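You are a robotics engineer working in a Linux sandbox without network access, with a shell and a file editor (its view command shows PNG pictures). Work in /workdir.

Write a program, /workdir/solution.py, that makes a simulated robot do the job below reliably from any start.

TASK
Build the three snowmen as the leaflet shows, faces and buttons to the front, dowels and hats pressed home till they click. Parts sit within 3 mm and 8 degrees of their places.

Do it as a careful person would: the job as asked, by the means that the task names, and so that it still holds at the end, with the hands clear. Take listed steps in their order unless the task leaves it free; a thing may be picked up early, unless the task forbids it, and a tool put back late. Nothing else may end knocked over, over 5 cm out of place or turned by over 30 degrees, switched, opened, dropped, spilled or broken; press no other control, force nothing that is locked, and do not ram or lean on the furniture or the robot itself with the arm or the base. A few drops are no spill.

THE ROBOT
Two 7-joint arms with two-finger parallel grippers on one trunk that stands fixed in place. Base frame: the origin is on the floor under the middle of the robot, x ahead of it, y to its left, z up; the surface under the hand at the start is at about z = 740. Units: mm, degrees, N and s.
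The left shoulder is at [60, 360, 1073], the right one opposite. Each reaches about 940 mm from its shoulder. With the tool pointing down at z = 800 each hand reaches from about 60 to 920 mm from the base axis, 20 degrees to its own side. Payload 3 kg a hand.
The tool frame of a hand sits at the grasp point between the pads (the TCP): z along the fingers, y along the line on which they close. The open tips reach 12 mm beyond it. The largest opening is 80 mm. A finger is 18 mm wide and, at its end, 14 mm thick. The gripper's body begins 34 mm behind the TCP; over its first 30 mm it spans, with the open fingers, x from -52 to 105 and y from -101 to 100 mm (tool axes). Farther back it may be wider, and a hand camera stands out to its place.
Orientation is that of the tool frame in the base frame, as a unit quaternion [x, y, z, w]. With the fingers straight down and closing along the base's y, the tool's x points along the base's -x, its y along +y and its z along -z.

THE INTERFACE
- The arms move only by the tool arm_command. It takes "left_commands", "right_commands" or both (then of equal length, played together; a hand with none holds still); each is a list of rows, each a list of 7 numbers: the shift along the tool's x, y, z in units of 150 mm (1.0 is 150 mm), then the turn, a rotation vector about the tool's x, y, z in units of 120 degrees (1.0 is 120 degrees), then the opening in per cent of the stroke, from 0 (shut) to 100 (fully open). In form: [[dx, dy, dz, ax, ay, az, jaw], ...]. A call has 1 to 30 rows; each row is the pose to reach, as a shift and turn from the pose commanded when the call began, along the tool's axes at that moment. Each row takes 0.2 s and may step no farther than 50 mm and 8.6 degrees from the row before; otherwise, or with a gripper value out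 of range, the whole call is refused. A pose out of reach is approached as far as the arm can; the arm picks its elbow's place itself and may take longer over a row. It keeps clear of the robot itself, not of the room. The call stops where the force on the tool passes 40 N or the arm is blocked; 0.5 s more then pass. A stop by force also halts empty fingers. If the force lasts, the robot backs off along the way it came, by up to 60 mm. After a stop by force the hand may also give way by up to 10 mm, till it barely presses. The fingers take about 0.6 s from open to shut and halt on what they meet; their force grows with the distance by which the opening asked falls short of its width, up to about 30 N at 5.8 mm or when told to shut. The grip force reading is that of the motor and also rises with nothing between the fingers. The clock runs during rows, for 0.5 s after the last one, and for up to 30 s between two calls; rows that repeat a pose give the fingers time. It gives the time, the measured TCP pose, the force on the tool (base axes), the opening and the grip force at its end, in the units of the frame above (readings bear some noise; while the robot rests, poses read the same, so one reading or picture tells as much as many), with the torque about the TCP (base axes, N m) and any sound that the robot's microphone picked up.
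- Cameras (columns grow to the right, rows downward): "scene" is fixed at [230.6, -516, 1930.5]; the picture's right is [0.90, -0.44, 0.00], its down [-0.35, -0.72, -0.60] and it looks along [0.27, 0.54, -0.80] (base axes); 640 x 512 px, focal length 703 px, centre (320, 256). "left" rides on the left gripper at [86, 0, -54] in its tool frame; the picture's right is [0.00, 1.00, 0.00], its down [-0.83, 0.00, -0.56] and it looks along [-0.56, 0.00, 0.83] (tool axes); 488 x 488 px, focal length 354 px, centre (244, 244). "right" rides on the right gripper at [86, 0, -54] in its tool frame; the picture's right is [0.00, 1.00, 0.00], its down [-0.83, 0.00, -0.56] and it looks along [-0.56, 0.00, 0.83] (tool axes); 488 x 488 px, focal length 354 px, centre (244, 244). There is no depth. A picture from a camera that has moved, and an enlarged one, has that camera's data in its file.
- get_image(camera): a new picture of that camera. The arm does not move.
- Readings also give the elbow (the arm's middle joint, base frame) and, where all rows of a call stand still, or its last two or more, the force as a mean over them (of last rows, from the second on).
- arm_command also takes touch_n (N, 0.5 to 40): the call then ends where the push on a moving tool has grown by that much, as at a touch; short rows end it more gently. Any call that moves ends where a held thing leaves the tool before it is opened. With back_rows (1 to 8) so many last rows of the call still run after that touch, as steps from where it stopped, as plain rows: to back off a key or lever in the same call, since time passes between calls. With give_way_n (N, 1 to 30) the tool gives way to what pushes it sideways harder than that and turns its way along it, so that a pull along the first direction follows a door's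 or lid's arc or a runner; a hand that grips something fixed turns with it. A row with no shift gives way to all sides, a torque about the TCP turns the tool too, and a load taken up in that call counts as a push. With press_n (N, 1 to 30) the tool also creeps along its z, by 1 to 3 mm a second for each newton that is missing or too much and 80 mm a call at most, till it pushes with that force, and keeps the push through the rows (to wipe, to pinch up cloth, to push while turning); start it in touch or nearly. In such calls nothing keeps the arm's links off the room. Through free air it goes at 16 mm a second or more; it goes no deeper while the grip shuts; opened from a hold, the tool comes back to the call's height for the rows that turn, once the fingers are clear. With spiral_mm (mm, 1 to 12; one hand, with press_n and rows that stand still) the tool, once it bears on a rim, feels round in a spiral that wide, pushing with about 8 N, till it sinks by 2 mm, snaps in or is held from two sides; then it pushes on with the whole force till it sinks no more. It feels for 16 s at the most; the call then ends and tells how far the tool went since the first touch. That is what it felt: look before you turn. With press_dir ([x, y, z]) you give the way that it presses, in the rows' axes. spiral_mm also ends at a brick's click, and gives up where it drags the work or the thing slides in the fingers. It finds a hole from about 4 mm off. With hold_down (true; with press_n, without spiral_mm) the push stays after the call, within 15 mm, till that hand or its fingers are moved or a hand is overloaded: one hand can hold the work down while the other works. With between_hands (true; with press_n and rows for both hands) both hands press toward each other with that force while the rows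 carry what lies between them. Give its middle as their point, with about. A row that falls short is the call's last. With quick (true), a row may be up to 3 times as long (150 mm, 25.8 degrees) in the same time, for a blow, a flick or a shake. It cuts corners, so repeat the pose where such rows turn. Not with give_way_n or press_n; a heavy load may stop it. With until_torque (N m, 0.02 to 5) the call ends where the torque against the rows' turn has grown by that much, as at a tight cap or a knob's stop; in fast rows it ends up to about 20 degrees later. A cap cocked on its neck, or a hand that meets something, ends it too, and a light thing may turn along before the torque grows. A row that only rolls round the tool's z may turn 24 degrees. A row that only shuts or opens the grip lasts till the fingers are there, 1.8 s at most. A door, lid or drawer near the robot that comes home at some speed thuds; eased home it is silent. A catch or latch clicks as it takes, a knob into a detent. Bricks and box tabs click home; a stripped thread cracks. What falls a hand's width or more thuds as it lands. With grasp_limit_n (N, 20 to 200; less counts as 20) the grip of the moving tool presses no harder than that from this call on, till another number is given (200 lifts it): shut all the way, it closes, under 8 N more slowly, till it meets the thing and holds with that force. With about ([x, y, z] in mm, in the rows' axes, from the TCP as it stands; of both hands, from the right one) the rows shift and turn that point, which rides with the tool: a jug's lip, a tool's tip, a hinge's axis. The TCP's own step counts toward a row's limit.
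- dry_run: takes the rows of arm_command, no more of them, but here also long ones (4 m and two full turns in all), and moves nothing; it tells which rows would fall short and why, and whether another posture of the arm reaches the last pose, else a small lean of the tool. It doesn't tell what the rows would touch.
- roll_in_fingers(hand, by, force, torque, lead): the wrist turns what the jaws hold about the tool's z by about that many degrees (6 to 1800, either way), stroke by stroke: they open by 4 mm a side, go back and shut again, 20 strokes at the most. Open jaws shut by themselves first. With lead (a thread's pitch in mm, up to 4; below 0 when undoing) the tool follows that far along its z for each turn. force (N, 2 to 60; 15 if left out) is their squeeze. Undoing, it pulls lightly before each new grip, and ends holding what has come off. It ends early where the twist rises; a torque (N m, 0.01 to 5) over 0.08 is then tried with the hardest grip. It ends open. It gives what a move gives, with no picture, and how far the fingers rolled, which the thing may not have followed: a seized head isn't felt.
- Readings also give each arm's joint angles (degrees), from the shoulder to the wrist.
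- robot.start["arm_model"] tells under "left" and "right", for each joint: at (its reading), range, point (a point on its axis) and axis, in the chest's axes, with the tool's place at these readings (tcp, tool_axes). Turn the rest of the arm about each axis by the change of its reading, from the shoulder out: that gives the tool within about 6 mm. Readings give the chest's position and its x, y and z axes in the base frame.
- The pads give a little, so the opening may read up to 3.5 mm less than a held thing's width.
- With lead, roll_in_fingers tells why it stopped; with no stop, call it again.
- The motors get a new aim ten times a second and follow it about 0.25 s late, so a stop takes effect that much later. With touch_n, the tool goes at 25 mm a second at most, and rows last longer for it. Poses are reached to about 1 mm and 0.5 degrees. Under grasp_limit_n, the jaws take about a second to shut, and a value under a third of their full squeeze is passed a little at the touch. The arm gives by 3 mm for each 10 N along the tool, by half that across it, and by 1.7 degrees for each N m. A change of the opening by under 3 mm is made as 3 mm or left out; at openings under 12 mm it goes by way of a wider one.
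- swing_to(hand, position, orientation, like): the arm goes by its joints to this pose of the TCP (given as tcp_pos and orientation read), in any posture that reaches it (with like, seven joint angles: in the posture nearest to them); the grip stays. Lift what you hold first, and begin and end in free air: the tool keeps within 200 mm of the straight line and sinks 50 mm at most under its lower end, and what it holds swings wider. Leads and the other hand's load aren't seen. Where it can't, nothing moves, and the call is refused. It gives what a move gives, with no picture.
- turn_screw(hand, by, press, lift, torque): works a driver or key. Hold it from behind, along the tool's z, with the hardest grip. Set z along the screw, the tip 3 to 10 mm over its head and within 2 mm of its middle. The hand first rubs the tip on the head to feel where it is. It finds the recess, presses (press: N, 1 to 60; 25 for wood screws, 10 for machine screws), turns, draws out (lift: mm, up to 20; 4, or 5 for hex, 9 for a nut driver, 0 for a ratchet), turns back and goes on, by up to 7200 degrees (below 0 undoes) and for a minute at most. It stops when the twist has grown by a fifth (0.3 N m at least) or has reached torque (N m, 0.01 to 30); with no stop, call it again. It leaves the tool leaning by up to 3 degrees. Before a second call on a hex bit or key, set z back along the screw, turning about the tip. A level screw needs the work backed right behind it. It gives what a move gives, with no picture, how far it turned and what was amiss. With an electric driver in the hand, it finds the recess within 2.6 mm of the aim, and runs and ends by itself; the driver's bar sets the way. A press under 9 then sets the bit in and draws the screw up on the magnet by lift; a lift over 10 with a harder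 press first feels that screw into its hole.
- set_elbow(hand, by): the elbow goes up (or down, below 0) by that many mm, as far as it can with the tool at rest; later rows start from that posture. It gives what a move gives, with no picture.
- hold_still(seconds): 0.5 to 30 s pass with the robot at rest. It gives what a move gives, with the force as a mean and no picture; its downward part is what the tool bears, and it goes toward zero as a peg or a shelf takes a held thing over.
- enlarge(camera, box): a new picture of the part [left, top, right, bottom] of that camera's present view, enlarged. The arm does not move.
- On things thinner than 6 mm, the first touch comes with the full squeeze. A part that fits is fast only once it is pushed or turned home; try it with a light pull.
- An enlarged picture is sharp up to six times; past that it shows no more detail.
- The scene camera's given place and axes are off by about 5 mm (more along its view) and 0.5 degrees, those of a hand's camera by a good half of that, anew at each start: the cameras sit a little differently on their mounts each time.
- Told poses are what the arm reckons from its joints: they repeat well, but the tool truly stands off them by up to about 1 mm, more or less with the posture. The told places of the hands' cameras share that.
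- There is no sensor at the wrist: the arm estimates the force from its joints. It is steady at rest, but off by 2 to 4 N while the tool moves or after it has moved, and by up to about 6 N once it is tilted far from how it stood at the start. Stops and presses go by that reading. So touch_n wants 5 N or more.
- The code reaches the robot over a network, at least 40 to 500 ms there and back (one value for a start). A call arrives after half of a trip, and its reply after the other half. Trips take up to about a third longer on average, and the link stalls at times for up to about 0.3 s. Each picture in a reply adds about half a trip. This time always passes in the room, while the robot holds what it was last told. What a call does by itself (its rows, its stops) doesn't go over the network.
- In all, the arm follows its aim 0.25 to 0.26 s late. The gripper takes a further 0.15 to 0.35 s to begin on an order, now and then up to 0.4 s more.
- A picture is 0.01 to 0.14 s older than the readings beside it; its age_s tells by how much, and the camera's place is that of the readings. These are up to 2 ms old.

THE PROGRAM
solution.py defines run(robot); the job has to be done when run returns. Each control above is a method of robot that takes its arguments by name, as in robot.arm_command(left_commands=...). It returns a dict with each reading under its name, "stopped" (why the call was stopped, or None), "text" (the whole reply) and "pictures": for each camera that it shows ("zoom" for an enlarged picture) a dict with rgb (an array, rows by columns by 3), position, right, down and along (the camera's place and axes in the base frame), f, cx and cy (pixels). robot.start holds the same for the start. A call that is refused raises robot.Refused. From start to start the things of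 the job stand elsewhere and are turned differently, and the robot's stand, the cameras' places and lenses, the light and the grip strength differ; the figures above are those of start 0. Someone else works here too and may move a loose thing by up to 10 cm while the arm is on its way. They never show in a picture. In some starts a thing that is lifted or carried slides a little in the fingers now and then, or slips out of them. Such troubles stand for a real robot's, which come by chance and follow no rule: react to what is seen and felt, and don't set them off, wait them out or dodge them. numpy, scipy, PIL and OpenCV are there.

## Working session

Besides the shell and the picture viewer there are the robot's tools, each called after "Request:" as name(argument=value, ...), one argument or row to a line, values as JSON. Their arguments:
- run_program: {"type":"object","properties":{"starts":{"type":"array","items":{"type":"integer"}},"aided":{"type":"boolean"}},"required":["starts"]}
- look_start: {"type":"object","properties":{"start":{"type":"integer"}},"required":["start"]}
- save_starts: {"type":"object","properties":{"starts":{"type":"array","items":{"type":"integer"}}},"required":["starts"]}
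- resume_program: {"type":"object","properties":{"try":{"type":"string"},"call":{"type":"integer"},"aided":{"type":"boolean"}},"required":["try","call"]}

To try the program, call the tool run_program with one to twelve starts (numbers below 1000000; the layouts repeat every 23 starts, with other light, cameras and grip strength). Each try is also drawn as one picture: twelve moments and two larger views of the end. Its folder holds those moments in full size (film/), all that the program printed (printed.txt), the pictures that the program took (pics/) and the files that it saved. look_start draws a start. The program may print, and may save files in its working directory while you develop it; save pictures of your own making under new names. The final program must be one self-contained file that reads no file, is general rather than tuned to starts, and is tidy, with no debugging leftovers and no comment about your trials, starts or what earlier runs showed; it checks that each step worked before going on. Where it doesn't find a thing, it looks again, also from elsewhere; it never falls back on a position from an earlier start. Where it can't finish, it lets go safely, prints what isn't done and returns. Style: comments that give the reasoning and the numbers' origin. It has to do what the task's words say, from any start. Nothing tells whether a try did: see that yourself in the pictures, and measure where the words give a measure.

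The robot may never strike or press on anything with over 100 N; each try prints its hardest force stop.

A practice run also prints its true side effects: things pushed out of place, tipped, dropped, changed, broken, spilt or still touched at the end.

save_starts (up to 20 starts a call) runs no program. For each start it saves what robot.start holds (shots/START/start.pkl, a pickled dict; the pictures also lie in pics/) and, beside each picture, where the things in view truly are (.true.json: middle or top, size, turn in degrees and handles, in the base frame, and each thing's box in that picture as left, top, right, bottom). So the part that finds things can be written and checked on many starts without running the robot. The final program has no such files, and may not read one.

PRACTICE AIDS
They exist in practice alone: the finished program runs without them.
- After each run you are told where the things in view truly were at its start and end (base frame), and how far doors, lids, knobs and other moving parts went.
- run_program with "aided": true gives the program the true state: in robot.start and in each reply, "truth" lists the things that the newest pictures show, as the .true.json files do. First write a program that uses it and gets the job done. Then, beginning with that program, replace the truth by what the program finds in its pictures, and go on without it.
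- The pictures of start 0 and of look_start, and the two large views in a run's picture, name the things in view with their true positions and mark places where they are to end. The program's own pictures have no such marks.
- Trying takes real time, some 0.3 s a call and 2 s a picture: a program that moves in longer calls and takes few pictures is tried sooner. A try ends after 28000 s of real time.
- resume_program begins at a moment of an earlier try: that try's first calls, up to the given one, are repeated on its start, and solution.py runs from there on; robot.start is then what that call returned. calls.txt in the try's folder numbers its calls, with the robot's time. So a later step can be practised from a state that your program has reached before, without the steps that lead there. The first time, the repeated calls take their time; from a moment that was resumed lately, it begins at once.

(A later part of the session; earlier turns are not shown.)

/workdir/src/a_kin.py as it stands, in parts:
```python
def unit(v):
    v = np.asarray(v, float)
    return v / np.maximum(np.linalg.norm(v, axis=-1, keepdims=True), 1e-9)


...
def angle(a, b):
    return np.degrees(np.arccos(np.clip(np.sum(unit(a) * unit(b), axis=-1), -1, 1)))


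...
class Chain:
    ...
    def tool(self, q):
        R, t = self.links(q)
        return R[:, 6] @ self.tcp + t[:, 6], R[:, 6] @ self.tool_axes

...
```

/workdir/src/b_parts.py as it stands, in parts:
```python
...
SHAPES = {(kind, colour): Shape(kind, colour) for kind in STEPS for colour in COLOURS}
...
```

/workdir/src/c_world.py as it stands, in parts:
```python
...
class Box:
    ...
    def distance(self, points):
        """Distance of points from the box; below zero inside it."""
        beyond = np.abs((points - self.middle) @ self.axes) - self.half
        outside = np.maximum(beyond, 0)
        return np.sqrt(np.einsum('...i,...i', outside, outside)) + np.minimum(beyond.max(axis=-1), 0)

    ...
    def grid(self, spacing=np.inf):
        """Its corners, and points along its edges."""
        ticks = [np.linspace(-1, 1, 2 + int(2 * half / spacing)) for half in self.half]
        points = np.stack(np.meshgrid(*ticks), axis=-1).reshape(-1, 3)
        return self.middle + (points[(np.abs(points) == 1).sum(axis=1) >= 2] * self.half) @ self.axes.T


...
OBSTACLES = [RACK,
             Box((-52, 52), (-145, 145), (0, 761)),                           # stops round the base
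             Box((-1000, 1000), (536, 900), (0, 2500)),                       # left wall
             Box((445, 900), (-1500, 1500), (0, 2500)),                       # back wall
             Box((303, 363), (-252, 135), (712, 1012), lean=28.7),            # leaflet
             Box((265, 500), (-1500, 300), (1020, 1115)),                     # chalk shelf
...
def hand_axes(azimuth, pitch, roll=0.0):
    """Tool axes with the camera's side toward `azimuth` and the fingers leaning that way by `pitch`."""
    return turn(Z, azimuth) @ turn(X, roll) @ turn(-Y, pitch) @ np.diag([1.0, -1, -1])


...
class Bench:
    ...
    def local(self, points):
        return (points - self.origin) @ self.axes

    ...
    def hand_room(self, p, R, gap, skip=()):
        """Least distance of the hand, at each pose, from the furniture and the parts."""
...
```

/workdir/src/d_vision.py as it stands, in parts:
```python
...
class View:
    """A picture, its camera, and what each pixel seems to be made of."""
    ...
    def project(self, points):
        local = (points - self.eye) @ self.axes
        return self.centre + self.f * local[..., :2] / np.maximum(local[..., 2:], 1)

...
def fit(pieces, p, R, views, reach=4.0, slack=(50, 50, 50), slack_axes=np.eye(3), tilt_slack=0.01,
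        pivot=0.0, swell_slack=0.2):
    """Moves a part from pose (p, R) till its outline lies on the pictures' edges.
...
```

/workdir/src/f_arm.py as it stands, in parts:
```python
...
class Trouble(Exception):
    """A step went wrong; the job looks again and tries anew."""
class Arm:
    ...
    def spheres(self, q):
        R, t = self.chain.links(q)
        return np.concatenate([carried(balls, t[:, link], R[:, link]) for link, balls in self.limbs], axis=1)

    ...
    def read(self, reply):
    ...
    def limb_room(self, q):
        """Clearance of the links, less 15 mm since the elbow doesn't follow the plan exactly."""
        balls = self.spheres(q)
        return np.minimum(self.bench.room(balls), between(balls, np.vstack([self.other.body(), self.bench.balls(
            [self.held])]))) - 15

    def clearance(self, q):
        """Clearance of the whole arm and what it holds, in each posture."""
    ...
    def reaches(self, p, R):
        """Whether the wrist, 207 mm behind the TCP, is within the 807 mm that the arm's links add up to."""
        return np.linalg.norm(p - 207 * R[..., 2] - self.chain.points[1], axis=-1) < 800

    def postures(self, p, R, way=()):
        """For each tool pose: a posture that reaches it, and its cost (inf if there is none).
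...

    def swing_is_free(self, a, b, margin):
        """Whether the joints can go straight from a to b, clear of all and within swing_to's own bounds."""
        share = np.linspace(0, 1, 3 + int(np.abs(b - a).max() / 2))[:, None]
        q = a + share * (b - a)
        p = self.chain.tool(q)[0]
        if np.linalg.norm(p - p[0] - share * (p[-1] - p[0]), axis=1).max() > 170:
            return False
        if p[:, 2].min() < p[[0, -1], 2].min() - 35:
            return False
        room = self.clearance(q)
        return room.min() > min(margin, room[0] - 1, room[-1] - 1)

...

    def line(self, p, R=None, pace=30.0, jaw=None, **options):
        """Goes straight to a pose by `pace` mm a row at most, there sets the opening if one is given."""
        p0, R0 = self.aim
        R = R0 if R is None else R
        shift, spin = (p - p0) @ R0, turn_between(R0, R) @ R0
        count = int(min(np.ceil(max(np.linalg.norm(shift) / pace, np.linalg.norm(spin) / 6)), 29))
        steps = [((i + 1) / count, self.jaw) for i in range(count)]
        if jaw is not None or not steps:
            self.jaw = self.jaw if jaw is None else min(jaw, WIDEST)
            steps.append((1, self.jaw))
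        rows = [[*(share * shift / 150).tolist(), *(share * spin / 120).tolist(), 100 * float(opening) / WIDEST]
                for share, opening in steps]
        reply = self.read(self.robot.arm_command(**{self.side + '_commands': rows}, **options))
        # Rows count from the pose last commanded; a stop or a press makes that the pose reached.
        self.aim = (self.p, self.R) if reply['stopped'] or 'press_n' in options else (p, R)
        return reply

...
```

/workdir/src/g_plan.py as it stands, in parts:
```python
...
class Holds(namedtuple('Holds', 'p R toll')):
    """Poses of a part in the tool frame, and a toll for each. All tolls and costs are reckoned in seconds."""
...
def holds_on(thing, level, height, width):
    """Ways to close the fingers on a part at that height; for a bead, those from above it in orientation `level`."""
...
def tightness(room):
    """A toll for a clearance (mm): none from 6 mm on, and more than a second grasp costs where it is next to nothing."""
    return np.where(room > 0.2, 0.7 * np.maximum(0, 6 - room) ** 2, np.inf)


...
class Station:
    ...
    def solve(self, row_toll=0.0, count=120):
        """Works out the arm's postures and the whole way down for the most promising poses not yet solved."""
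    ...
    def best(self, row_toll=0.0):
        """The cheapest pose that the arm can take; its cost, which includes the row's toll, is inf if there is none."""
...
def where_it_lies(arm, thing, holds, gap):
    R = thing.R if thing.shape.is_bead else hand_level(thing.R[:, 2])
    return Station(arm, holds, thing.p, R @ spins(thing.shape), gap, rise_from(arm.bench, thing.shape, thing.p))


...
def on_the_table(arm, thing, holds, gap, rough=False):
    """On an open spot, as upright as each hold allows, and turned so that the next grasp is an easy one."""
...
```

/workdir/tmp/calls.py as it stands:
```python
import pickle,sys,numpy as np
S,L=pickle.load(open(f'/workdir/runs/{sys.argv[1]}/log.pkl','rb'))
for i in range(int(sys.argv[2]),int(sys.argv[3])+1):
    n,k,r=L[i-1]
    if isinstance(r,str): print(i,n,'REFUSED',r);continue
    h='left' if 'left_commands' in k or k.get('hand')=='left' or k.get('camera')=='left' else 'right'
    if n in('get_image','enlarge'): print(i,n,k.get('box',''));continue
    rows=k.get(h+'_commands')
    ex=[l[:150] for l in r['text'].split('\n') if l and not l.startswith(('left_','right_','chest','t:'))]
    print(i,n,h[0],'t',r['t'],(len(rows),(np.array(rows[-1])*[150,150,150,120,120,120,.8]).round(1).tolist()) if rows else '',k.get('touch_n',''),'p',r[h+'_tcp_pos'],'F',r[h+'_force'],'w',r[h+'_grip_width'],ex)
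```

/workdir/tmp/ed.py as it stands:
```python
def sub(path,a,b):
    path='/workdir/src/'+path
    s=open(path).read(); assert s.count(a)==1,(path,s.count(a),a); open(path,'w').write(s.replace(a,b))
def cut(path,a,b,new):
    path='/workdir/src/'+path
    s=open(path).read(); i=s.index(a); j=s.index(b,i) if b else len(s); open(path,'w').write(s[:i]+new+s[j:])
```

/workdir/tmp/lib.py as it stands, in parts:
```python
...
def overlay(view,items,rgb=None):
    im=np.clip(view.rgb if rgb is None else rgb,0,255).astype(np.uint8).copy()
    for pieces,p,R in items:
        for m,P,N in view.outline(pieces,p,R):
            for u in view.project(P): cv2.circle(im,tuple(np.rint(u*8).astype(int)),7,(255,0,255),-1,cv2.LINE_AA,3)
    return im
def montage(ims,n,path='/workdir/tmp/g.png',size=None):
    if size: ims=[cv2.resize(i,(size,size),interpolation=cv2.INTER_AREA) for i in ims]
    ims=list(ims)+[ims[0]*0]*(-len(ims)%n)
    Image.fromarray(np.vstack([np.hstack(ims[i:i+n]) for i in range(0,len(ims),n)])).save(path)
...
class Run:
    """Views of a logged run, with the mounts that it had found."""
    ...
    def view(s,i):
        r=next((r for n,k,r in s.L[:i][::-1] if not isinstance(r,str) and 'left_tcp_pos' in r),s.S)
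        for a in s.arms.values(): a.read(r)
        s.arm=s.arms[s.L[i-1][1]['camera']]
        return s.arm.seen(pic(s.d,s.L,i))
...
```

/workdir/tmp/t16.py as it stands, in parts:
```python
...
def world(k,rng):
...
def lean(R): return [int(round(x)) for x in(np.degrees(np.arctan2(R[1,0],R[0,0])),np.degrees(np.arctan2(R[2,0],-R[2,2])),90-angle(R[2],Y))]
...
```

View /workdir/tmp/g.png

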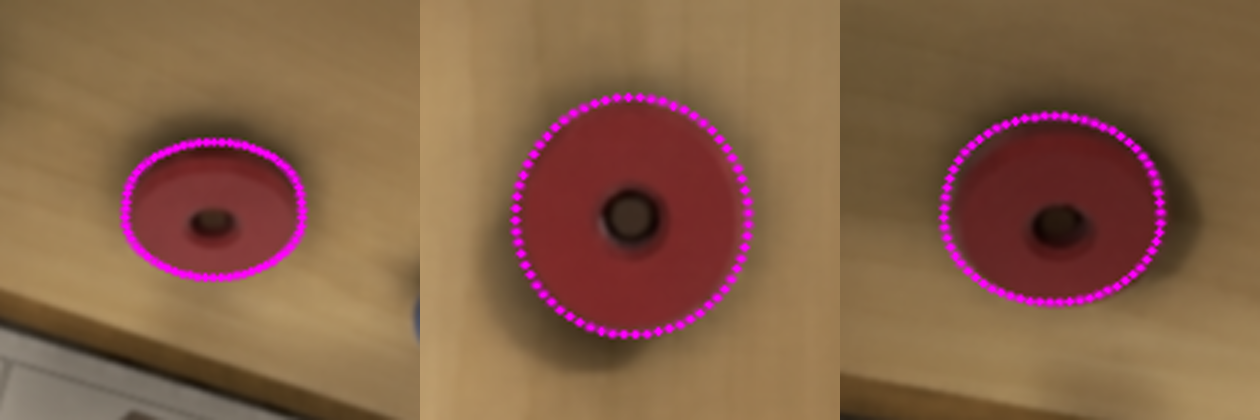

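```bash
cd /workdir && grep -v "gauge_hold\|survey\|lift \|approach cost\| enter $\|settle\|set_down $" runs/011_start5/dev.txt | cut -c1-170 | tail -32; echo; grep -v "survey\|lift \|approach cost\| enter $\|settle\|set_down $" runs/011_start10/dev.txt | cut -c1-170 | sed -n '24,200p'
```

```text
[122-124] t258 release green ball [649.8 169.7 791.1] tilt 1.0 yaw -89.8 | T [650.0, 170.0, 790.0] 0 -90.0
[124-127] t263 check green ball [649.3 170.5 790.4] tilt 0.0 yaw -90.0 | T [650.0, 170.0, 790.0] 0 -90.0 high -0.5
[127-130] t269 examine green belly [778.2 390.1 766. ] tilt 0.0 yaw 0.0 | T [778.0, 391.0, 766.0] 0 0.0
[130-133] t275 examine blue ball [843.5 383.2 766.5] tilt 0.0 yaw -101.5 | T [844.0, 383.0, 767.0] 0 -102.0
[133-139] t288 grasp blue ball left on_its_seat cost 17 [28, 45, 0] hold [-3.2  0.   6.6] w 37.4/39.0
[142-143] t293 sight_guide [648.7  88.  875. ] [-0.001, 0.009, 1.0]
[146-148] t311 release blue ball [649.1  87.1 786.5] tilt 0.3 yaw -89.9 | T [649.0, 87.0, 787.0] 0 -91.0
[148-150] t314 check blue ball [648.3  87.6 787. ] tilt 0.0 yaw -91.5 | T [649.0, 87.0, 787.0] 0 -91.0 high -0.4
[150-153] t321 examine red belly [560.4 343.4 769.1] tilt 0.0 yaw 174.0 | T [560.0, 343.0, 769.0] 0 173.0
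[153-158] t336 grasp red belly left on_its_seat cost 12 [-96, 45, 0] hold [0.2 0.  2.9] w 44.2/45.0
[161-162] t343 sight_guide [650.8 261.2 909.9] [0.006, 0.001, 1.0]
[165-167] t356 release red belly [650.8 261.3 839.4] tilt 0.3 yaw -89.9 | T [651.0, 261.0, 839.0] 0 -90.0
[167-170] t362 check red belly [649.9 262.1 838.5] tilt 0.0 yaw -90.0 | T [651.0, 261.0, 839.0] 0 -90.0 high -0.5
[170-176] t376 grasp green belly left on_its_seat cost 18 [-90, 33, 0] hold [3.3 0.  6.5] w 37.2/38.0
[179-180] t381 sight_guide [649.2 169.  891.9] [-0.008, -0.007, 1.0]
[183-185] t396 release green belly [649.8 169.2 828.9] tilt 0.8 yaw -89.8 | T [650.0, 169.0, 828.0] 0 -90.0
[185-187] t399 check green belly [649.4 169.7 828.6] tilt 0.0 yaw -89.5 | T [650.0, 169.0, 828.0] 0 -90.0 high -0.1
[187-190] t406 examine green head [757.  448.2 762.9] tilt 0.0 yaw -139.0 | T [753.0, 452.0, 763.0] 0 -139.0
[190-201] t424 examine blue belly?~ [840.4 652.3 754.1] tilt 0.0 yaw 90.0 | T [841.0, 652.0, 755.0] 0 174.0
[201-203] t428 examine red head [727.6 535.4 765.2] tilt 0.0 yaw -113.5 | T [723.0, 537.0, 765.0] 0 -114.0
[203-209] t442 grasp blue belly left on_the_table cost 36 [-88, -12, -9] hold [3.3 0.  6.2] w 31.4/32.0
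[210-210] t443 approach TROUBLE no free way for the arm
[210-210] t443 set_down TROUBLE no free way for the arm
[211-211] t446 approach TROUBLE no free way for the arm
[211-211] t446 set_down TROUBLE no free way for the arm
[214-216] t457 release blue belly?~ [840.2 652.  754.9] tilt 0.0 yaw 90.0 | T [840.0, 652.0, 755.0] 0 173.0
[216-228] t472 examine blue belly?~ [839.6 652.4 754.1] tilt 0.0 yaw 90.0 | T [840.0, 652.0, 755.0] 0 173.0
[228-233] t483 grasp blue belly left on_the_table cost 35 [-88, -12, -9] hold [3.5 0.  7. ] w 31.4/32.0
[234-234] t484 approach TROUBLE no free way for the arm
[234-234] t484 set_down TROUBLE no free way for the arm
[235-235] t487 approach TROUBLE no free way for the arm
[235-235] t487 set_down TROUBLE no free way for the arm

   call 79 arm_command stopped: stopped in row 14 (right hand): the force on the tool change ['heard: snap']
[79-81] t149 release blue dowel [651.3  87.3 858.7] tilt 0.2 yaw 74.9 | T [795.0, -84.0, 814.0] 0 -90.0
[81-83] t152 check blue dowel [650.2  86.9 859. ] tilt 0.0 yaw 74.9 | T [795.0, -84.0, 814.0] 0 -90.0 high 0.0
[83-86] t159 examine red ball [718.  503.9 773.7] tilt 0.0 yaw -3.0 | T [717.0, 504.0, 774.0] 0 -3.0
[86-92] t172 grasp red ball left on_its_seat cost 9 [-26, 39, 9] hold [0.2 0.  6.1] w 54.9/55.0
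[95-95] t175 gauge_hold hold [ 1.  -0.8  6.6] axis [0.622, 0.157, -0.767] w 54.9 tool [-113, 39, 9]
[94-95] t175 sight_guide [651.5 260.9 910. ] [0.008, 0.007, 1.0]
   call 98 arm_command stopped: stopped in row 28 (left hand): the force on the tool changed []
[98-100] t191 release red ball [651.1 259.9 793.7] tilt 0.5 yaw -90.0 | T [651.0, 261.0, 794.0] 0 -90.0
[100-103] t195 check red ball [650.1 260.8 794.2] tilt 0.0 yaw -90.0 | T [651.0, 261.0, 794.0] 0 -90.0 high -0.3
[103-106] t202 examine red belly [550.5 361.7 769.1] tilt 0.0 yaw 101.5 | T [550.0, 362.0, 769.0] 0 102.0
[106-112] t211 examine green ball [546.4 230.6 769.8] tilt 0.0 yaw -10.5 | T [546.0, 231.0, 770.0] 0 -9.0
[112-117] t224 grasp green ball left on_its_seat cost 13 [79, 45, 0] hold [-3.3  0.   6.7] w 46.2/47.0
[121-121] t230 gauge_hold hold [-2.8 -0.5  6.5] axis [0.707, 0.001, -0.707] w 46.2 tool [0, 45, 0]
[120-121] t230 sight_guide [650.2 168.5 892. ] [-0.007, -0.013, 1.0]
   call 124 arm_command stopped: stopped in row 24 (left hand): the force on the tool changed []
[124-126] t246 release green ball [650.8 170.2 790.7] tilt 0.7 yaw -89.8 | T [651.0, 170.0, 790.0] 0 -89.0
[126-129] t251 check green ball [650.2 168.5 790.8] tilt 0.0 yaw -89.0 | T [651.0, 170.0, 790.0] 0 -89.0 high -0.1
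[129-132] t258 examine green belly [810.4 525.2 766. ] tilt 0.0 yaw 37.0 | T [810.0, 525.0, 766.0] 0 38.0
[132-134] t264 examine blue ball [799.8 384.7 766.5] tilt 0.0 yaw -136.0 | T [800.0, 386.0, 767.0] 0 -136.0
[134-140] t279 grasp blue ball left on_its_seat cost 10 [-46, 39, 0] hold [0.2 0.  5.9] w 38.4/39.0
[141-142] t280 approach TROUBLE swing refused: it found no way there; nothing moved
[141-142] t280 enter TROUBLE swing refused: it found no way there; nothing moved
[146-146] t287 gauge_hold hold [ 0.4 -0.6  5.5] axis [0.629, 0.001, -0.777] w 38.4 tool [-135, 39, 0]
   call 147 arm_command stopped: stopped in row 2 (left hand): the force on the tool changed  []
[147-149] t294 release blue ball [469.5 233.4 757.4] tilt 0.2 yaw 135.2 | T [469.0, 234.0, 758.0] 0 135.0
[149-152] t300 examine blue ball [468.8 233.9 757.6] tilt 0.0 yaw 135.0 | T [469.0, 234.0, 758.0] 0 135.0
[152-158] t316 grasp blue ball left on_its_seat cost 11 [-95, 45, 0] hold [-0.4  0.   6.2] w 37.8/39.0
[162-162] t322 gauge_hold hold [-0.2 -0.6  5.7] axis [0.706, -0.001, -0.708] w 37.8 tool [40, 45, 0]
[161-162] t322 sight_guide [649.5  88.5 875. ] [-0.007, 0.012, 1.0]
[165-167] t340 release blue ball [650.2  87.5 786.9] tilt 0.7 yaw -90.1 | T [651.0, 87.0, 787.0] 0 -90.0
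[167-170] t344 check blue ball [649.5  86.3 787.2] tilt 0.0 yaw -90.5 | T [651.0, 87.0, 787.0] 0 -90.0 high -0.2
[170-176] t360 grasp red belly left on_its_seat cost 8 [61, 45, 0] hold [0.4 0.  3.2] w 43.5/45.0
[180-180] t367 gauge_hold hold [ 0.8 -0.7  3. ] axis [0.71, 0.001, -0.704] w 43.5 tool [-130, 46, 0]
[179-180] t367 sight_guide [651.9 261.9 909.9] [0.011, 0.014, 1.0]
[183-185] t380 release red belly [651.2 260.5 838.8] tilt 1.0 yaw -90.0 | T [650.0, 260.0, 839.0] 0 -89.0
[185-188] t384 check TROUBLE it is not on its snowman
[220-224] t446 examine green belly [809.9 526.8 766. ] tilt 0.0 yaw 37.0 | T [810.0, 525.0, 766.0] 0 38.0
[224-235] t464 examine red head?~ [824.  648.3 757.6] tilt 0.0 yaw 90.0 | T [829.0, 648.0, 756.0] 0 72.0
[235-238] t468 examine green head [733.2 398.9 762.9] tilt 0.0 yaw 20.0 | T [735.0, 393.0, 763.0] 0 20.0
[238-240] t471 examine blue belly [674.6 647.5 754.3] tilt 0.0 yaw 4.5 | T [675.0, 647.0, 755.0] 0 5.0
[240-242] t478 examine blue head [656.3 355.9 761.1] tilt 0.0 yaw 168.5 | T [658.0, 361.0, 761.0] 0 170.0
   call 246 arm_command stopped: stopped in row 1 (left hand): the force on the tool changed  []
[242-248] t493 grasp TROUBLE the hand met something
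[278-292] t572 examine red head?~ [824.3 649.6 756.8] tilt 0.0 yaw 90.0 | T [829.0, 648.0, 756.0] 0 72.0
[292-297] t583 grasp red head left on_the_table cost 11 [-80, 0, -9] hold [-2.4  0.   6.4] w 34.8/36.0
[301-301] t590 gauge_hold hold [ 0.4 -0.5  5.6] axis [-0.001, -0.153, -0.988] w 34.8 tool [-80, 0, -9]
   call 302 arm_command stopped: stopped in row 2 (left hand): the force on the tool changed  []
[302-304] t597 release red head?~ [489.3 533.8 756. ] tilt 0.2 yaw 90.1 | T [493.0, 532.0, 756.0] 0 56.0
[330-333] t647 examine blue head?~ [649.7 -55.4 761.5] tilt 0.0 yaw 90.0 | T [658.0, 361.0, 761.0] 0 170.0 removed
[333-338] t659 examine red head [489.5 534.2 756.2] tilt 0.0 yaw 57.0 | T [493.0, 532.0, 756.0] 0 56.0
[338-343] t672 grasp green belly left on_the_table cost 4 [10, 12, 0] hold [-0.2  0.   2.8] w 37.5/38.0
[347-347] t679 gauge_hold hold [ 0.3 -0.6  2.6] axis [0.204, 0.002, -0.979] w 37.5 tool [3, 12, 0]
[348-350] t687 release green belly [471.6 193.4 756.9] tilt 0.1 yaw 30.1 | T [473.0, 193.0, 757.0] 0 31.0
[350-352] t690 examine green belly [472.8 192.4 757.1] tilt 0.0 yaw 30.5 | T [473.0, 193.0, 757.0] 0 31.0
[352-357] t704 grasp green belly left on_its_seat cost 11 [120, 39, 0] hold [-0.1  0.   5.9] w 37.2/38.0
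[361-361] t710 gauge_hold hold [ 0.4 -0.4  5.8] axis [0.631, 0.001, -0.776] w 37.2 tool [0, 39, 0]
[360-361] t710 sight_guide [651.4 166.5 891.9] [0.001, -0.028, 1.0]
[364-366] t724 release green belly [651.  168.1 828.7] tilt 1.4 yaw -90.0 | T [651.0, 168.0, 828.0] 0 -90.0
[366-369] t729 check green belly [650.8 167.5 829.1] tilt 0.0 yaw -90.0 | T [651.0, 168.0, 828.0] 0 -90.0 high 0.4
[369-375] t744 grasp blue belly left on_its_seat cost 9 [124, 45, 0] hold [-3.1  0.   6.5] w 31.2/32.0
[379-379] t749 gauge_hold hold [-2.9 -0.4  6.1] axis [0.707, 0.001, -0.707] w 31.2 tool [30, 45, 0]
[378-379] t749 sight_guide [649.8  86.6 875. ] [-0.005, -0.004, 1.0]
   call 382 arm_command stopped: stopped in row 7 (left hand): the force on the tool changed  []
   call 383 arm_command stopped: stopped in row 10 (left hand): the force on the tool changed []
[383-385] t766 release blue belly [650.   86.4 818.8] tilt 0.2 yaw -89.9 | T [651.0, 86.0, 819.0] 0 -76.0
[385-387] t770 check TROUBLE it sits 0.7 mm high and 13 degrees turned
[387-393] t787 grasp blue belly left on_its_seat cost 7 [73, 45, 0] hold [0.3 0.  2.8] w 31.5/32.0
[394-396] t792 release blue belly [649.7  85.2 819.4] tilt 0.1 yaw -89.8 | T [650.0, 86.0, 819.0] 0 -89.0
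[396-398] t795 check blue belly [649.3  85.4 819.8] tilt 0.0 yaw -89.0 | T [650.0, 86.0, 819.0] 0 -89.0 high 0.9
[398-401] t799 examine green scarf [794.4 104.9 760. ] tilt 0.0 yaw 90.0 | T [795.0, 106.0, 760.0] 0 -90.0 removed
[401-408] t816 grasp TROUBLE the fingers did not close on it
[408-410] t818 examine green scarf [795.7 105.8 760. ] tilt 0.0 yaw 90.0 | T [795.0, 106.0, 760.0] 0 -89.0 removed
[410-417] t836 grasp TROUBLE the fingers did not close on it
```

```bash
cd /workdir && python3 tmp/calls.py 011_start10 181 190 | cut -c1-220; python3 tmp/calls.py 011_start10 380 385 | cut -c1-330; cat > tmp/t21.py <<'E'
exec(open('/workdir/tmp/lib.py').read())
r=Run('011_start10');ims=[]
for i,sh,p in ((188,SHAPES['belly','red'],(651,260.5,839)),(387,SHAPES['belly','blue'],(650,86,819)),(379,SHAPES['belly','blue'],(650,86,819))):
    v=r.view(i);p=np.array(p,float)
    ims.append(overlay(v,[(sh.pieces,p,np.eye(3))]))
    print(v.eye, [ (x.support,x.p) for x in [fit(sh.pieces,p+up*Z,np.eye(3),[v],4.0,(0.7,0.7,8)) for up in (0,7)]], v.robot.mean())
montage(ims,3,size=420)
E
python3 tmp/t21.py
```

```text
181 arm_command l t 368.3 (2, [36.1, -0.1, 36.1, 0.0, 1.0, 0.0, 0.0])  p [653.0, 264.3, 946.9] F [-1.9, -1.6, 2.8] w 43.5 ["left joints allow a turn about the tool's z of: [290.0, -80.0]"]
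182 arm_command l t 371.3 (11, [-14.7, -0.0, 14.6, 0.0, 0.0, 0.0, 0.0]) 7 p [653.3, 264.7, 925.7] F [-0.7, -2.0, 2.2] w 43.5 ["left joints allow a turn about the tool's z of: [290.0, -90.0]"]
183 arm_command l t 375.7 (18, [-61.4, -0.0, 60.9, 0.0, 0.0, 0.0, 0.0]) 8 p [652.4, 263.0, 840.3] F [-1.5, -0.6, 6.5] w 43.5 ["left joints allow a turn about the tool's z of: [290.0, -90.0]"]
184 arm_command l t 377.3 (2, [1.2, -0.3, -0.7, 0.0, 0.0, 0.0, 57.0])  p [652.4, 263.1, 840.2] F [-0.3, -0.3, 2.2] w 57.3 ["left joints allow a turn about the tool's z of: [290.0, -90.0]"]
185 arm_command l t 379.6 (5, [76.0, 0.0, -72.8, 0.0, 0.0, 0.0, 80.0])  p [652.4, 263.2, 945.9] F [0.6, 0.9, 2.6] w 80.1 ["left joints allow a turn about the tool's z of: [300.0, -80.0]"]
186 swing_to l t 382.2   p [589.9, 464.9, 1095.4] F [0.3, -2.4, 1.2] w 80.1 []
187 swing_to l t 384.1   p [598.7, 261.6, 908.7] F [0.8, -2.0, 1.8] w 80.1 []
188 enlarge [146, 147, 338, 339]
189 swing_to l t 387.2   p [622.4, 212.4, 974.4] F [0.1, -2.1, 1.1] w 80.1 []
190 get_image 
380 arm_command l t 751.1 (2, [33.6, 1.0, 33.3, 0.1, 0.3, 0.1, 0.0])  p [647.3, 84.4, 945.0] F [0.7, -1.2, 1.9] w 31.2 ["left joints allow a turn about the tool's z of: [140.0, -180.0]"]
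381 arm_command l t 757.5 (28, [-39.3, -0.1, 39.3, 0.0, 0.0, 0.0, 0.0]) 7 p [648.2, 85.0, 889.3] F [1.0, -0.3, 1.0] w 30.6 ["left joints allow a turn about the tool's z of: [150.0, -180.0]"]
382 arm_command l t 759.7 (14, [-46.5, -0.1, 46.5, 0.0, 0.0, 0.0, 0.0]) 8 p [648.3, 85.4, 868.0] F [2.5, -0.5, 0.3] w 30.6 ["left joints allow a turn about the tool's z of: [150.0, -170.0]", "stopped in row 7 (left hand): the force on the tool changed by as much as was asked; the commanded pose now lies on the row's line, as far
383 arm_command l t 762.8 (10, [-34.7, 0.0, 34.2, -0.1, 0.0, 0.1, 0.0]) 16 p [648.2, 84.9, 825.2] F [3.2, -2.1, 2.7] w 30.6 ["left joints allow a turn about the tool's z of: [150.0, -170.0]", "stopped in row 10 (left hand): the force on the tool changed by as much as was asked; the commanded pose now lies on the row's line, as f
384 arm_command l t 764.2 (1, [0.0, 0.0, 0.0, 0.0, 0.0, 0.0, 44.0])  p [648.3, 85.0, 825.2] F [3.2, -2.0, 2.6] w 43.5 ["left joints allow a turn about the tool's z of: [150.0, -170.0]"]
385 arm_command l t 766.4 (5, [84.7, 0.1, -84.2, 0.0, 0.0, 0.0, 80.0])  p [647.7, 85.4, 944.7] F [0.4, -2.1, 2.1] w 79.5 ["left joints allow a turn about the tool's z of: [140.0, -180.0]"]
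[492.83 263.69 911.24] [(np.float32(0.30414543), array([650.74, 260.18, 837.49])), (np.float32(0.30486614), array([650.7 , 260.17, 837.56]))] 0.0
[491.33  88.62 890.74] [(np.float32(0.54021347), array([649.69,  85.51, 819.59])), (np.float32(0.5393081), array([649.67,  85.51, 819.61]))] 0.0
[ 627.11   71.66 1048.43] [(np.float32(0.422782), array([649.78,  85.75, 816.36])), (np.float32(0.4339271), array([649.58,  85.64, 818.06]))] 0.1500310736361193
```

View /workdir/tmp/g.png

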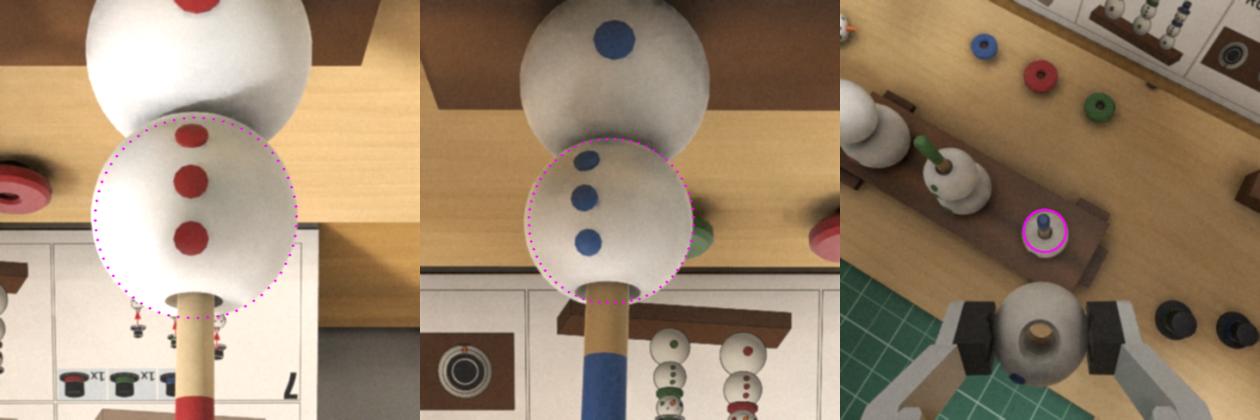

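```bash
cd /workdir && cat > tmp/t22.py <<'E'
exec(open('/workdir/tmp/lib.py').read())
for run,i in (('011_start0',160),('011_start10',142)):
    r=Run(run);n,k,x=r.L[i-1];a=r.arms[k['hand']]
    prev=next(x for n,k,x in r.L[:i-1][::-1] if not isinstance(x,str) and 'left_tcp_pos' in x)
    for b in r.arms.values(): b.read(prev)
    g=np.array(k['like']);print(a.q.round(),g.round(),a.chain.low,a.chain.high)
    q=a.q+np.linspace(0,1,11)[:,None]*(g-a.q);p,R=a.chain.tool(q);print(p.round().tolist())
    print(np.linalg.norm(p-p[0]-np.linspace(0,1,11)[:,None]*(p[-1]-p[0]),axis=1).round(), a.clearance(q).round())
    print(a.spheres(q)[:,:,:2].min(axis=1).round().tolist())
# all accepted swings
for run in ('011_start0','011_start5','011_start10'):
    r=Run(run);prev=r.S;out=[]
    for n,k,x in r.L:
        if n=='swing_to' and not isinstance(x,str):
            a=r.arms[k['hand']];q0=np.array(prev[k['hand']+'_joint angles']);g=np.array(k['like']);s=np.linspace(0,1,21)[:,None]
            p,R=a.chain.tool(q0+s*(g-q0));d=p-p[0];u=unit(p[-1]-p[0]);dev=np.linalg.norm(d-np.clip(d@u,0,np.linalg.norm(p[-1]-p[0]))[:,None]*u,axis=1).max()
            out.append((np.abs(g-q0).max(),dev,p[[0,-1],2].min()-p[:,2].min(),np.abs(np.array(x[k['hand']+'_joint angles'])-g).max(),x['t']-prev['t']))
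        if not isinstance(x,str) and 'left_tcp_pos' in x: prev=x
    out=np.array(out);print(len(out),out.max(axis=0),out.mean(axis=0))
E
python3 tmp/t22.py
```

```text
[ 33.  29.  -2.  77. -33.  86. -26.] [ 22.  67.   1.  30.   8. 121.  15.] [-164.  -99. -164.    6. -164.  -33. -209.] [164.  99. 164. 174. 164. 179. 119.]
[[686.0, 103.0, 1088.0], [688.0, 102.0, 1072.0], [688.0, 101.0, 1055.0], [687.0, 99.0, 1039.0], [685.0, 96.0, 1023.0], [682.0, 93.0, 1007.0], [678.0, 90.0, 993.0], [674.0, 87.0, 979.0], [668.0, 84.0, 967.0], [662.0, 81.0, 956.0], [655.0, 79.0, 946.0]]
[ 0.  6. 10. 13. 15. 16. 15. 13. 10.  6.  0.] [45. 45. 45. 45. 45. 45. 45. 45. 31. 19. 12.]
[[125.0, -17.0], [134.0, -17.0], [142.0, -19.0], [150.0, -20.0], [157.0, -19.0], [164.0, -16.0], [171.0, -12.0], [178.0, -6.0], [184.0, 1.0], [190.0, 10.0], [195.0, 21.0]]
[-7. 46.  3. 93. 63. 31. 75.] [  9.  22.  10.  96. -26.  35. -24.] [-164.  -99. -164.    6. -164.  -33. -209.] [164.  99. 164. 174. 164. 179. 119.]
[[797.0, 388.0, 825.0], [802.0, 360.0, 851.0], [805.0, 333.0, 877.0], [806.0, 307.0, 903.0], [805.0, 281.0, 929.0], [804.0, 256.0, 956.0], [801.0, 232.0, 983.0], [797.0, 208.0, 1010.0], [791.0, 185.0, 1038.0], [785.0, 163.0, 1067.0], [778.0, 141.0, 1097.0]]
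[ 0.  7. 13. 17. 19. 19. 18. 16. 12.  7.  0.] [45. 45. 45. 34. 38. 45. 45. 45. 45. 45. 45.]
[[173.0, 342.0], [168.0, 332.0], [164.0, 315.0], [159.0, 283.0], [154.0, 253.0], [148.0, 225.0], [143.0, 200.0], [137.0, 177.0], [131.0, 158.0], [125.0, 141.0], [118.0, 126.0]]
110 [190.42 123.01  33.1    5.55   7.6 ] [53.44 22.71  2.92  1.12  2.91]
86 [148.56  77.56  21.09   9.39   7.  ] [49.96 20.13  2.42  1.19  3.04]
170 [215.17 103.54  34.75   8.29   8.4 ] [53.25 22.64  1.73  1.31  3.12]
```

```bash
cd /workdir && cat > tmp/t23.py <<'E'
exec(open('/workdir/tmp/t16.py').read().split("if __name__")[0])
r=Run('011_start5');b,L,R,th=world(5,np.random.default_rng(0))
prev=r.L[209][2]
for a in (L,R): a.read(prev)
x=th[SHAPES['belly','blue']];L.held=x;L.hold=np.array([3.3,0,6.2]),L.R.T@x.R;L.jaw=0
ch=on_the_table(L,x,Holds(L.hold[0][None],L.hold[1][None],0),44).best()
print(L.q,ch.posture.round(),b.local(L.p),b.local(ch.p))
q=L.q+np.linspace(0,1,13)[:,None]*(ch.posture-L.q);p,Rr=L.chain.tool(q)
print('limb',L.limb_room(q).round());print('hand',b.hand_room(p,Rr,31,[x]).round());print('all',L.clearance(q).round());print(b.local(p).round().tolist())
s=L.spheres(L.q)[0]
for box in OBSTACLES: print(box.middle,(box.distance(b.local(s[:,:3]))-s[:,3]).round().min(),(box.distance(b.local(s[:,:3]))-s[:,3]).argmin())
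r=Run('011_start0');b,L,R,th=world(0,np.random.default_rng(0))
prev=r.L[185][2] 
for a in (L,R): a.read(prev)
print(R.q,R.p,L.q,L.p);q=R.q+np.linspace(0,1,13)[:,None]*(R.park-R.q);p,Rr=R.chain.tool(q)
print('limb',R.limb_room(q).round());print('all',R.clearance(q).round());print([ (n,k.get('hand')) for n,k,x in r.L[184:190]])
E
python3 tmp/t23.py
```

```text
[-14.3  70.1 -10.2  48.3   0.7  49.9  74. ] [ 15.  15.  11. 152.  63.  -2. -30.] [189.4 478.4 816.2] [-178.21   61.26  760.91]
limb [28. 45. 45. 45. 45. 45. 45. 45. 45. 45. 45. 45. 45.]
hand [15. 11.  9. 19. 38. 12. 25. 35. 26. 23. 29. 50. 58.]
all [15. 11.  9. 19. 37. 12. 25. 35. 26. 23. 29. 45. 45.]
[[189.0, 479.0, 816.0], [195.0, 426.0, 814.0], [194.0, 372.0, 814.0], [187.0, 318.0, 815.0], [172.0, 265.0, 816.0], [149.0, 215.0, 817.0], [119.0, 169.0, 818.0], [82.0, 129.0, 819.0], [39.0, 96.0, 818.0], [-11.0, 71.0, 818.0], [-64.0, 57.0, 817.0], [-121.0, 53.0, 816.0], [-178.0, 61.0, 816.0]]
[ 145. -319.  386.] 557.0 10
[  0.    0.  380.5] 252.0 9
[   0.  718. 1250.] 43.0 12
[ 672.5    0.  1250. ] 232.0 12
[333.  -58.5 862. ] 263.0 9
[ 382.5 -600.  1067.5] 122.0 13
[-320.   512.5 1302.5] 103.0 6
[327.5 365.  387.5] 164.0 12
[317.5 367.5 402.5] 142.0 12
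[331.  367.5 424. ] 115.0 12
[ 205.  -677.5  395. ] 729.0 3
[ 97.8  50.3 -51.2 121.    5.3   2.8  60.5] [534.3  87.8 846. ] [-18.2 -32.1  -1.2 153.2  -0.8  59.2 -18.8] [ 400.1  480.2 1050. ]
limb [45. 45. 45. 45. 45. 45. 45. 45. 45. 45. 45. 45. 45.]
all [45. 45. 45. 45. 45. 45. 45. 45. 45. 45. 45. 45. 45.]
[('swing_to', 'right'), ('swing_to', 'right'), ('enlarge', None), ('swing_to', 'right'), ('swing_to', 'left'), ('get_image', None)]
```

```bash
cd /workdir && cat > tmp/e1.py <<'E'
exec(open('/workdir/tmp/ed.py').read())
cut('f_arm.py','    def swing_is_free(','    def line(','''    def swing_room(self, a, b):
        """Least clearance while the joints go straight from a to b. Steps of 2 degrees move the hand by up to 30 mm."""
        q = np.linspace(a, b, 3 + int(np.abs(b - a).max() / 2))
        room = self.clearance(q)
        tight = np.minimum(room[1:], room[:-1]) < 30
        if room.min() > 0 and tight.any():
            finer = np.linspace(q[:-1][tight], q[1:][tight], 5)[1:4]
            room = np.append(room, self.clearance(finer.reshape(-1, 7)))
        return room.min()

    def detours(self, goal, spread, random):
        """Postures at both ends of a swing and in between, with the tool raised and moved aside by chance."""
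        shares = np.vstack([np.zeros((8, 7)), np.ones((8, 7)), random.uniform(0.1, 0.9, (16, 7))])
        q = self.q + (goal - self.q) * shares
        p, R = self.chain.tool(q)
        p += random.normal(0, spread, p.shape) + random.uniform(20, 240, (len(p), 1)) * Z
        return self.chain.solve(q + random.normal(0, spread / 8, q.shape), p, R, 8, keep=6)[0]

    def route(self, goal, refused=()):
        """The quickest chain of free swings to a posture. Where it finds none, it tries wider and passes closer."""
        random = np.random.default_rng(len(refused))
        nodes, rooms = np.array([self.q, goal]), {}
        for spread, margin in (0, 18), (20, 18), (50, 18), (70, 14), (90, 10), (90, 7), (120, 4):
            if spread:
                nodes = np.vstack([nodes, self.detours(goal, spread, random)])
            room = self.clearance(nodes)
            seconds = 1.5 + cdist(nodes, nodes, 'chebyshev') / 40       # as timed: 40 degrees a second
            seconds[2 + np.nonzero(room[2:] < margin)[0]] = np.inf
            for ends in refused:
                start, end = cdist(ends, nodes, 'chebyshev') < 4
                seconds[np.ix_(end, start)] = np.inf
            # Only the swings of the best chain so far are tested; 60 tests take about a second.
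            for _ in range(60):
                before = dijkstra(seconds, indices=1, return_predecessors=True)[1]
                if before[0] < 0:
                    break
                path = [0]
                while path[-1] != 1:
                    path.append(before[path[-1]])
                for a, b in zip(path, path[1:]):
                    if (a, b) not in rooms:
                        rooms[a, b] = self.swing_room(nodes[a], nodes[b])
                    if rooms[a, b] < min(margin, room[a] - 1.5, room[b] - 1.5):
                        seconds[b, a] = np.inf
                        break
                else:
                    return [q for a, b in zip(path, path[1:]) for q in self.split(nodes[a], nodes[b])]
        raise Trouble('no free way for the arm')

    def split(self, a, b):
        """A swing in as many parts as keep the tool within the 200 mm aside and 50 mm down that swing_to allows."""
        p = self.chain.tool(np.linspace(a, b, 15))[0]
        if np.linalg.norm(p - np.linspace(p[0], p[-1], 15), axis=1).max() < 170 and p[:, 2].min() > min(p[[0, -1], 2]) - 35:
            return [b]
        return self.split(a, (a + b) / 2) + self.split((a + b) / 2, b)

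    # ---- moving

    def swing(self, goal):
        """Goes through free air to a posture, by another way if the robot refuses one."""
        refused = []
        while len(refused) < 4:
            for q in self.route(goal, refused):
                (p,), (R,) = self.chain.tool(q)
                try:
                    reply = self.read(self.robot.swing_to(hand=self.side, position=p.tolist(), like=q.tolist(),
                                                          orientation=Rotation.from_matrix(R).as_quat().tolist()))
                except self.robot.Refused:
                    refused.append([self.q, q])
                    break
                self.aim = (self.p, self.R) if reply['stopped'] else (p, R)
                if reply['stopped']:
                    raise Trouble(reply['stopped'])
            else:
                return
        raise Trouble('the robot refuses the way')

''')
E
python3 tmp/e1.py; (python3 tmp/t16.py 2 3 9 15 13 5 > tmp/o1.txt &  python3 tmp/t16.py 7 22 0 11 12 17 > tmp/o2.txt; wait); cat tmp/o1.txt tmp/o2.txt
```

```text
2 5 2 1 12 15 7 9 14 6 12 7 4 2 2 3 5 2 2 61s
3 3 1 1 11 s9 8 8 8 9 12 7 4 4 2 3 3 3 2 70s
9 5 2 1 10 s9 20 9 s8 s7 14 8 4 6 16 3 5 2 1 77s
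15 3 1 1 11 ss11 16 6 s9 ss9 13 7 4 5 5 4 3 3 2 92s
13 5 2 1 11 16 13 8 10 12 15 8 4 1 s16 3 5 2 1 61s
5 6 3 1 10 12 17 8 15 s12 15 7 4 2 2 2 6 2 1 61s
7 7 1 1 10 19 17 9 8 X 13 7 4 2 6 3 7 2 1 59s
22 6 1 1 11 24 7 s18 X 11 12 7 4 4 2 4 6 2 2 65s
0 5 2 1 11 13 s8 8 s8 9 12 7 4 3 8 4 5 2 2 78s
11 3 1 1 10 15 s7 6 6 ss8 13 7 4 1 3 3 3 3 2 79s
12 5 2 1 10 14 14 11 9 7 15 8 4 sss21 8 3 5 2 1 72s
17 5 2 1 s9 s9 8 7 20 9 15 8 4 5 4 3 5 2 1 68s
```

```bash
cd /workdir && cat > tmp/t24.py <<'E'
exec(open('/workdir/tmp/t16.py').read().split("if __name__")[0])
ims=[]
for k,sh in((7,SHAPES['belly','blue']),(22,SHAPES['belly','green'])):
    b,L,R,th=world(k,np.random.default_rng(k));x=th[sh];print(k,b.origin,b.local(x.p),angle(x.R[:,2],Z),[ (t.shape.name,b.local(t.p).round().tolist()) for t in b.things if 0<np.linalg.norm(t.p-x.p)<150])
    b.things=[t for t in b.things if t.shape.kind!='ball']
    holds=holds_on(x,x.R,0,2*sh.radius);st=where_it_lies(L,x,holds,2*sh.radius+6)
    print('holds',len(holds.p),'reach',L.reaches(st.p,st.R).sum(),'hope',np.isfinite(st.hope).sum())
    ok=L.reaches(st.p,st.R)[:,0];room=b.hand_room(st.p[ok,0],st.R[ok,0],2*sh.radius+6);i=np.argsort(-room)[:6]
    print([(lean(st.R[ok,0][j]),round(room[j],1)) for j in i])
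    d=np.linalg.norm(st.p-207*st.R[...,2]-L.chain.points[1],axis=-1)[:,0];room=b.hand_room(st.p[:,0],st.R[:,0],2*sh.radius+6);g=room>0.5;i=np.argsort(np.where(g,d,1e9))[:5];print([(lean(st.R[j,0]),round(d[j])) for j in i])
    ok=np.isfinite(st.hope[:,0])
    if ok.any():
        q,c=L.postures(st.p[ok,0][:100],st.R[ok,0][:100]);print('postures',np.isfinite(c).sum())
    v=View(start(k)['pictures']['scene']);im=v.rgb.clip(0,255).astype(np.uint8);im=start(k)['pictures']['scene']['rgb'].copy();u=v.project(x.p).astype(int)
    im=cv2.resize(im[max(u[1]-70,0):u[1]+70,u[0]-70:u[0]+70],(560,560),interpolation=cv2.INTER_CUBIC);ims.append(im)
montage(ims,2)
E
python3 tmp/t24.py
```

```text
7 [650.  225.5   0. ] [186.   467.5  754.24] 0.0 [('green head', [101.0, 476.0, 754.0])]
holds 4752 reach 1157 hope 0
[([-126, -24, -9], np.float64(-0.9)), ([-118, -12, -9], np.float64(-1.1)), ([56, 33, 9], np.float64(-1.1)), ([57, 39, 9], np.float64(-1.7)), ([56, 33, 9], np.float64(-1.8)), ([-126, -24, -9], np.float64(-2.0))]
[([-78, -12, -9], 811), ([-68, -12, -9], 818), ([-70, 0, -9], 818), ([-68, -12, -9], 818), ([-70, 0, -9], 818)]
22 [600.  225.5   0. ] [271.   215.5  756.91] 180.0 [('green head', [147.0, 226.0, 763.0]), ('blue belly', [183.0, 318.0, 763.0])]
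holds 4752 reach 1743 hope 63
[([-120, 0, -9], np.float64(3.0)), ([120, 0, 9], np.float64(3.0)), ([102, 12, 9], np.float64(3.0)), ([-110, 0, -9], np.float64(3.0)), ([118, -12, 9], np.float64(3.0)), ([110, 0, 9], np.float64(3.0))]
[([128, -12, 9], 771), ([128, -12, 9], 773), ([118, -12, 9], 774), ([118, -12, 9], 775), ([118, -12, 9], 776)]
postures 10
```

View /workdir/tmp/g.png

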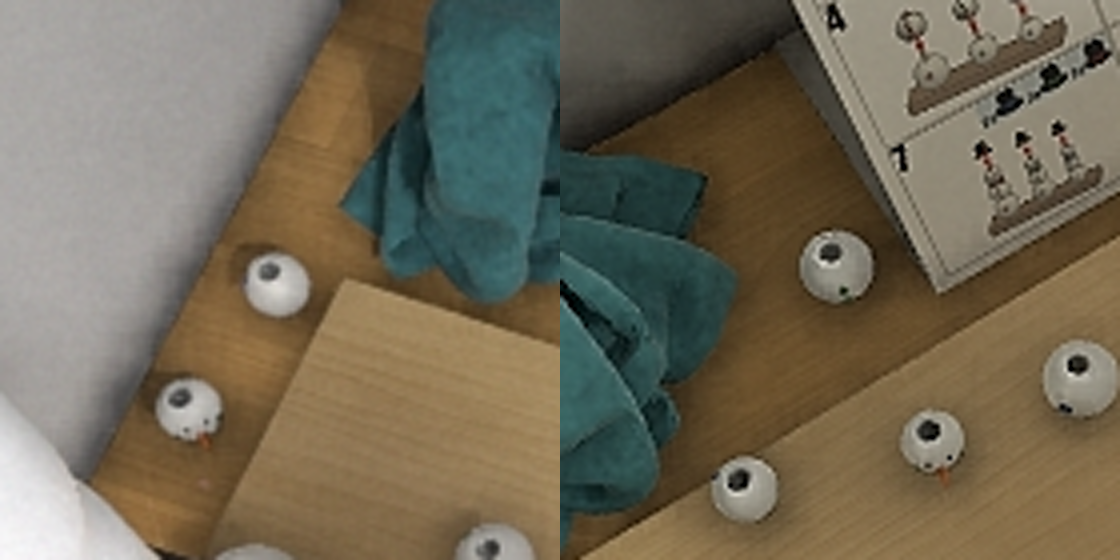

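```bash
cd /workdir && cat > tmp/t24.py <<'E'
exec(open('/workdir/tmp/t16.py').read().split("if __name__")[0])
for k,sh in((7,SHAPES['belly','blue']),(22,SHAPES['belly','green'])):
    b,L,R,th=world(k,np.random.default_rng(k));x=th[sh]
    b.things=[t for t in b.things if t.shape.kind!='ball']
    Rs=hand_axes(*grid(np.arange(0,360,5),np.arange(-36,60,6),np.arange(-21,22,3.5)));p=x.p-Rs@[0,0,6.]
    d=np.linalg.norm(p-207*Rs[...,2]-L.chain.points[1],axis=-1);ok=d<800;Rs,p,d=Rs[ok],p[ok],d[ok]
    room=b.hand_room(p,Rs,2*sh.radius+6,[x]);ok=room>0.5;Rs,p,d,room=Rs[ok],p[ok],d[ok],room[ok];print(k,len(p))
    i=np.random.default_rng(0).permutation(len(p))[:300];Rs,p,d,room=Rs[i],p[i],d[i],room[i]
    q,c=L.postures(p,Rs,[55*Z]);up=np.min([b.hand_room(p+h*Z,Rs,2*sh.radius+6,[x]) for h in(9,19,32,55)],axis=0);up80=b.hand_room(p+55*Z,Rs,80,[x])
    for j in np.argsort(c+tightness(np.minimum(room,up)))[:10]: print(lean(Rs[j]),round(d[j]),room[j].round(1),up[j].round(1),up80[j].round(1),c[j].round(1),q[j].round(),L.limb_room(q[j]).round())
    print(np.isfinite(c).sum())
E
python3 tmp/t24.py
```

```text
7 0
0
22 196
[-3, 42, -4] 691 1.7 1.7 13.7 4.1 [ -25.   62.   18.   77.  -71.    4. -134.] [45.]
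[9, 48, 4] 679 1.0 1.7 16.0 3.4 [ -17.   63.    4.   70.  -87.   -7. -100.] [45.]
[-8, 48, -7] 679 0.8 1.9 14.2 3.5 [ -19.   63.   10.   70. -100.   -1. -102.] [45.]
[-100, 0, -11] 785 4.4 13.4 34.0 inf [0. 0. 0. 0. 0. 0. 0.] [45.]
[126, 6, 14] 790 1.5 10.5 21.0 inf [0. 0. 0. 0. 0. 0. 0.] [45.]
[-105, 0, -11] 786 4.4 13.3 27.2 inf [0. 0. 0. 0. 0. 0. 0.] [45.]
[104, -6, 10] 781 3.6 11.8 15.1 inf [0. 0. 0. 0. 0. 0. 0.] [45.]
[115, 0, 10] 786 4.4 13.4 31.8 inf [0. 0. 0. 0. 0. 0. 0.] [45.]
[-105, 0, -14] 775 1.6 7.4 28.9 inf [0. 0. 0. 0. 0. 0. 0.] [45.]
[114, -6, 10] 779 3.6 12.6 30.5 inf [0. 0. 0. 0. 0. 0. 0.] [45.]
3
```

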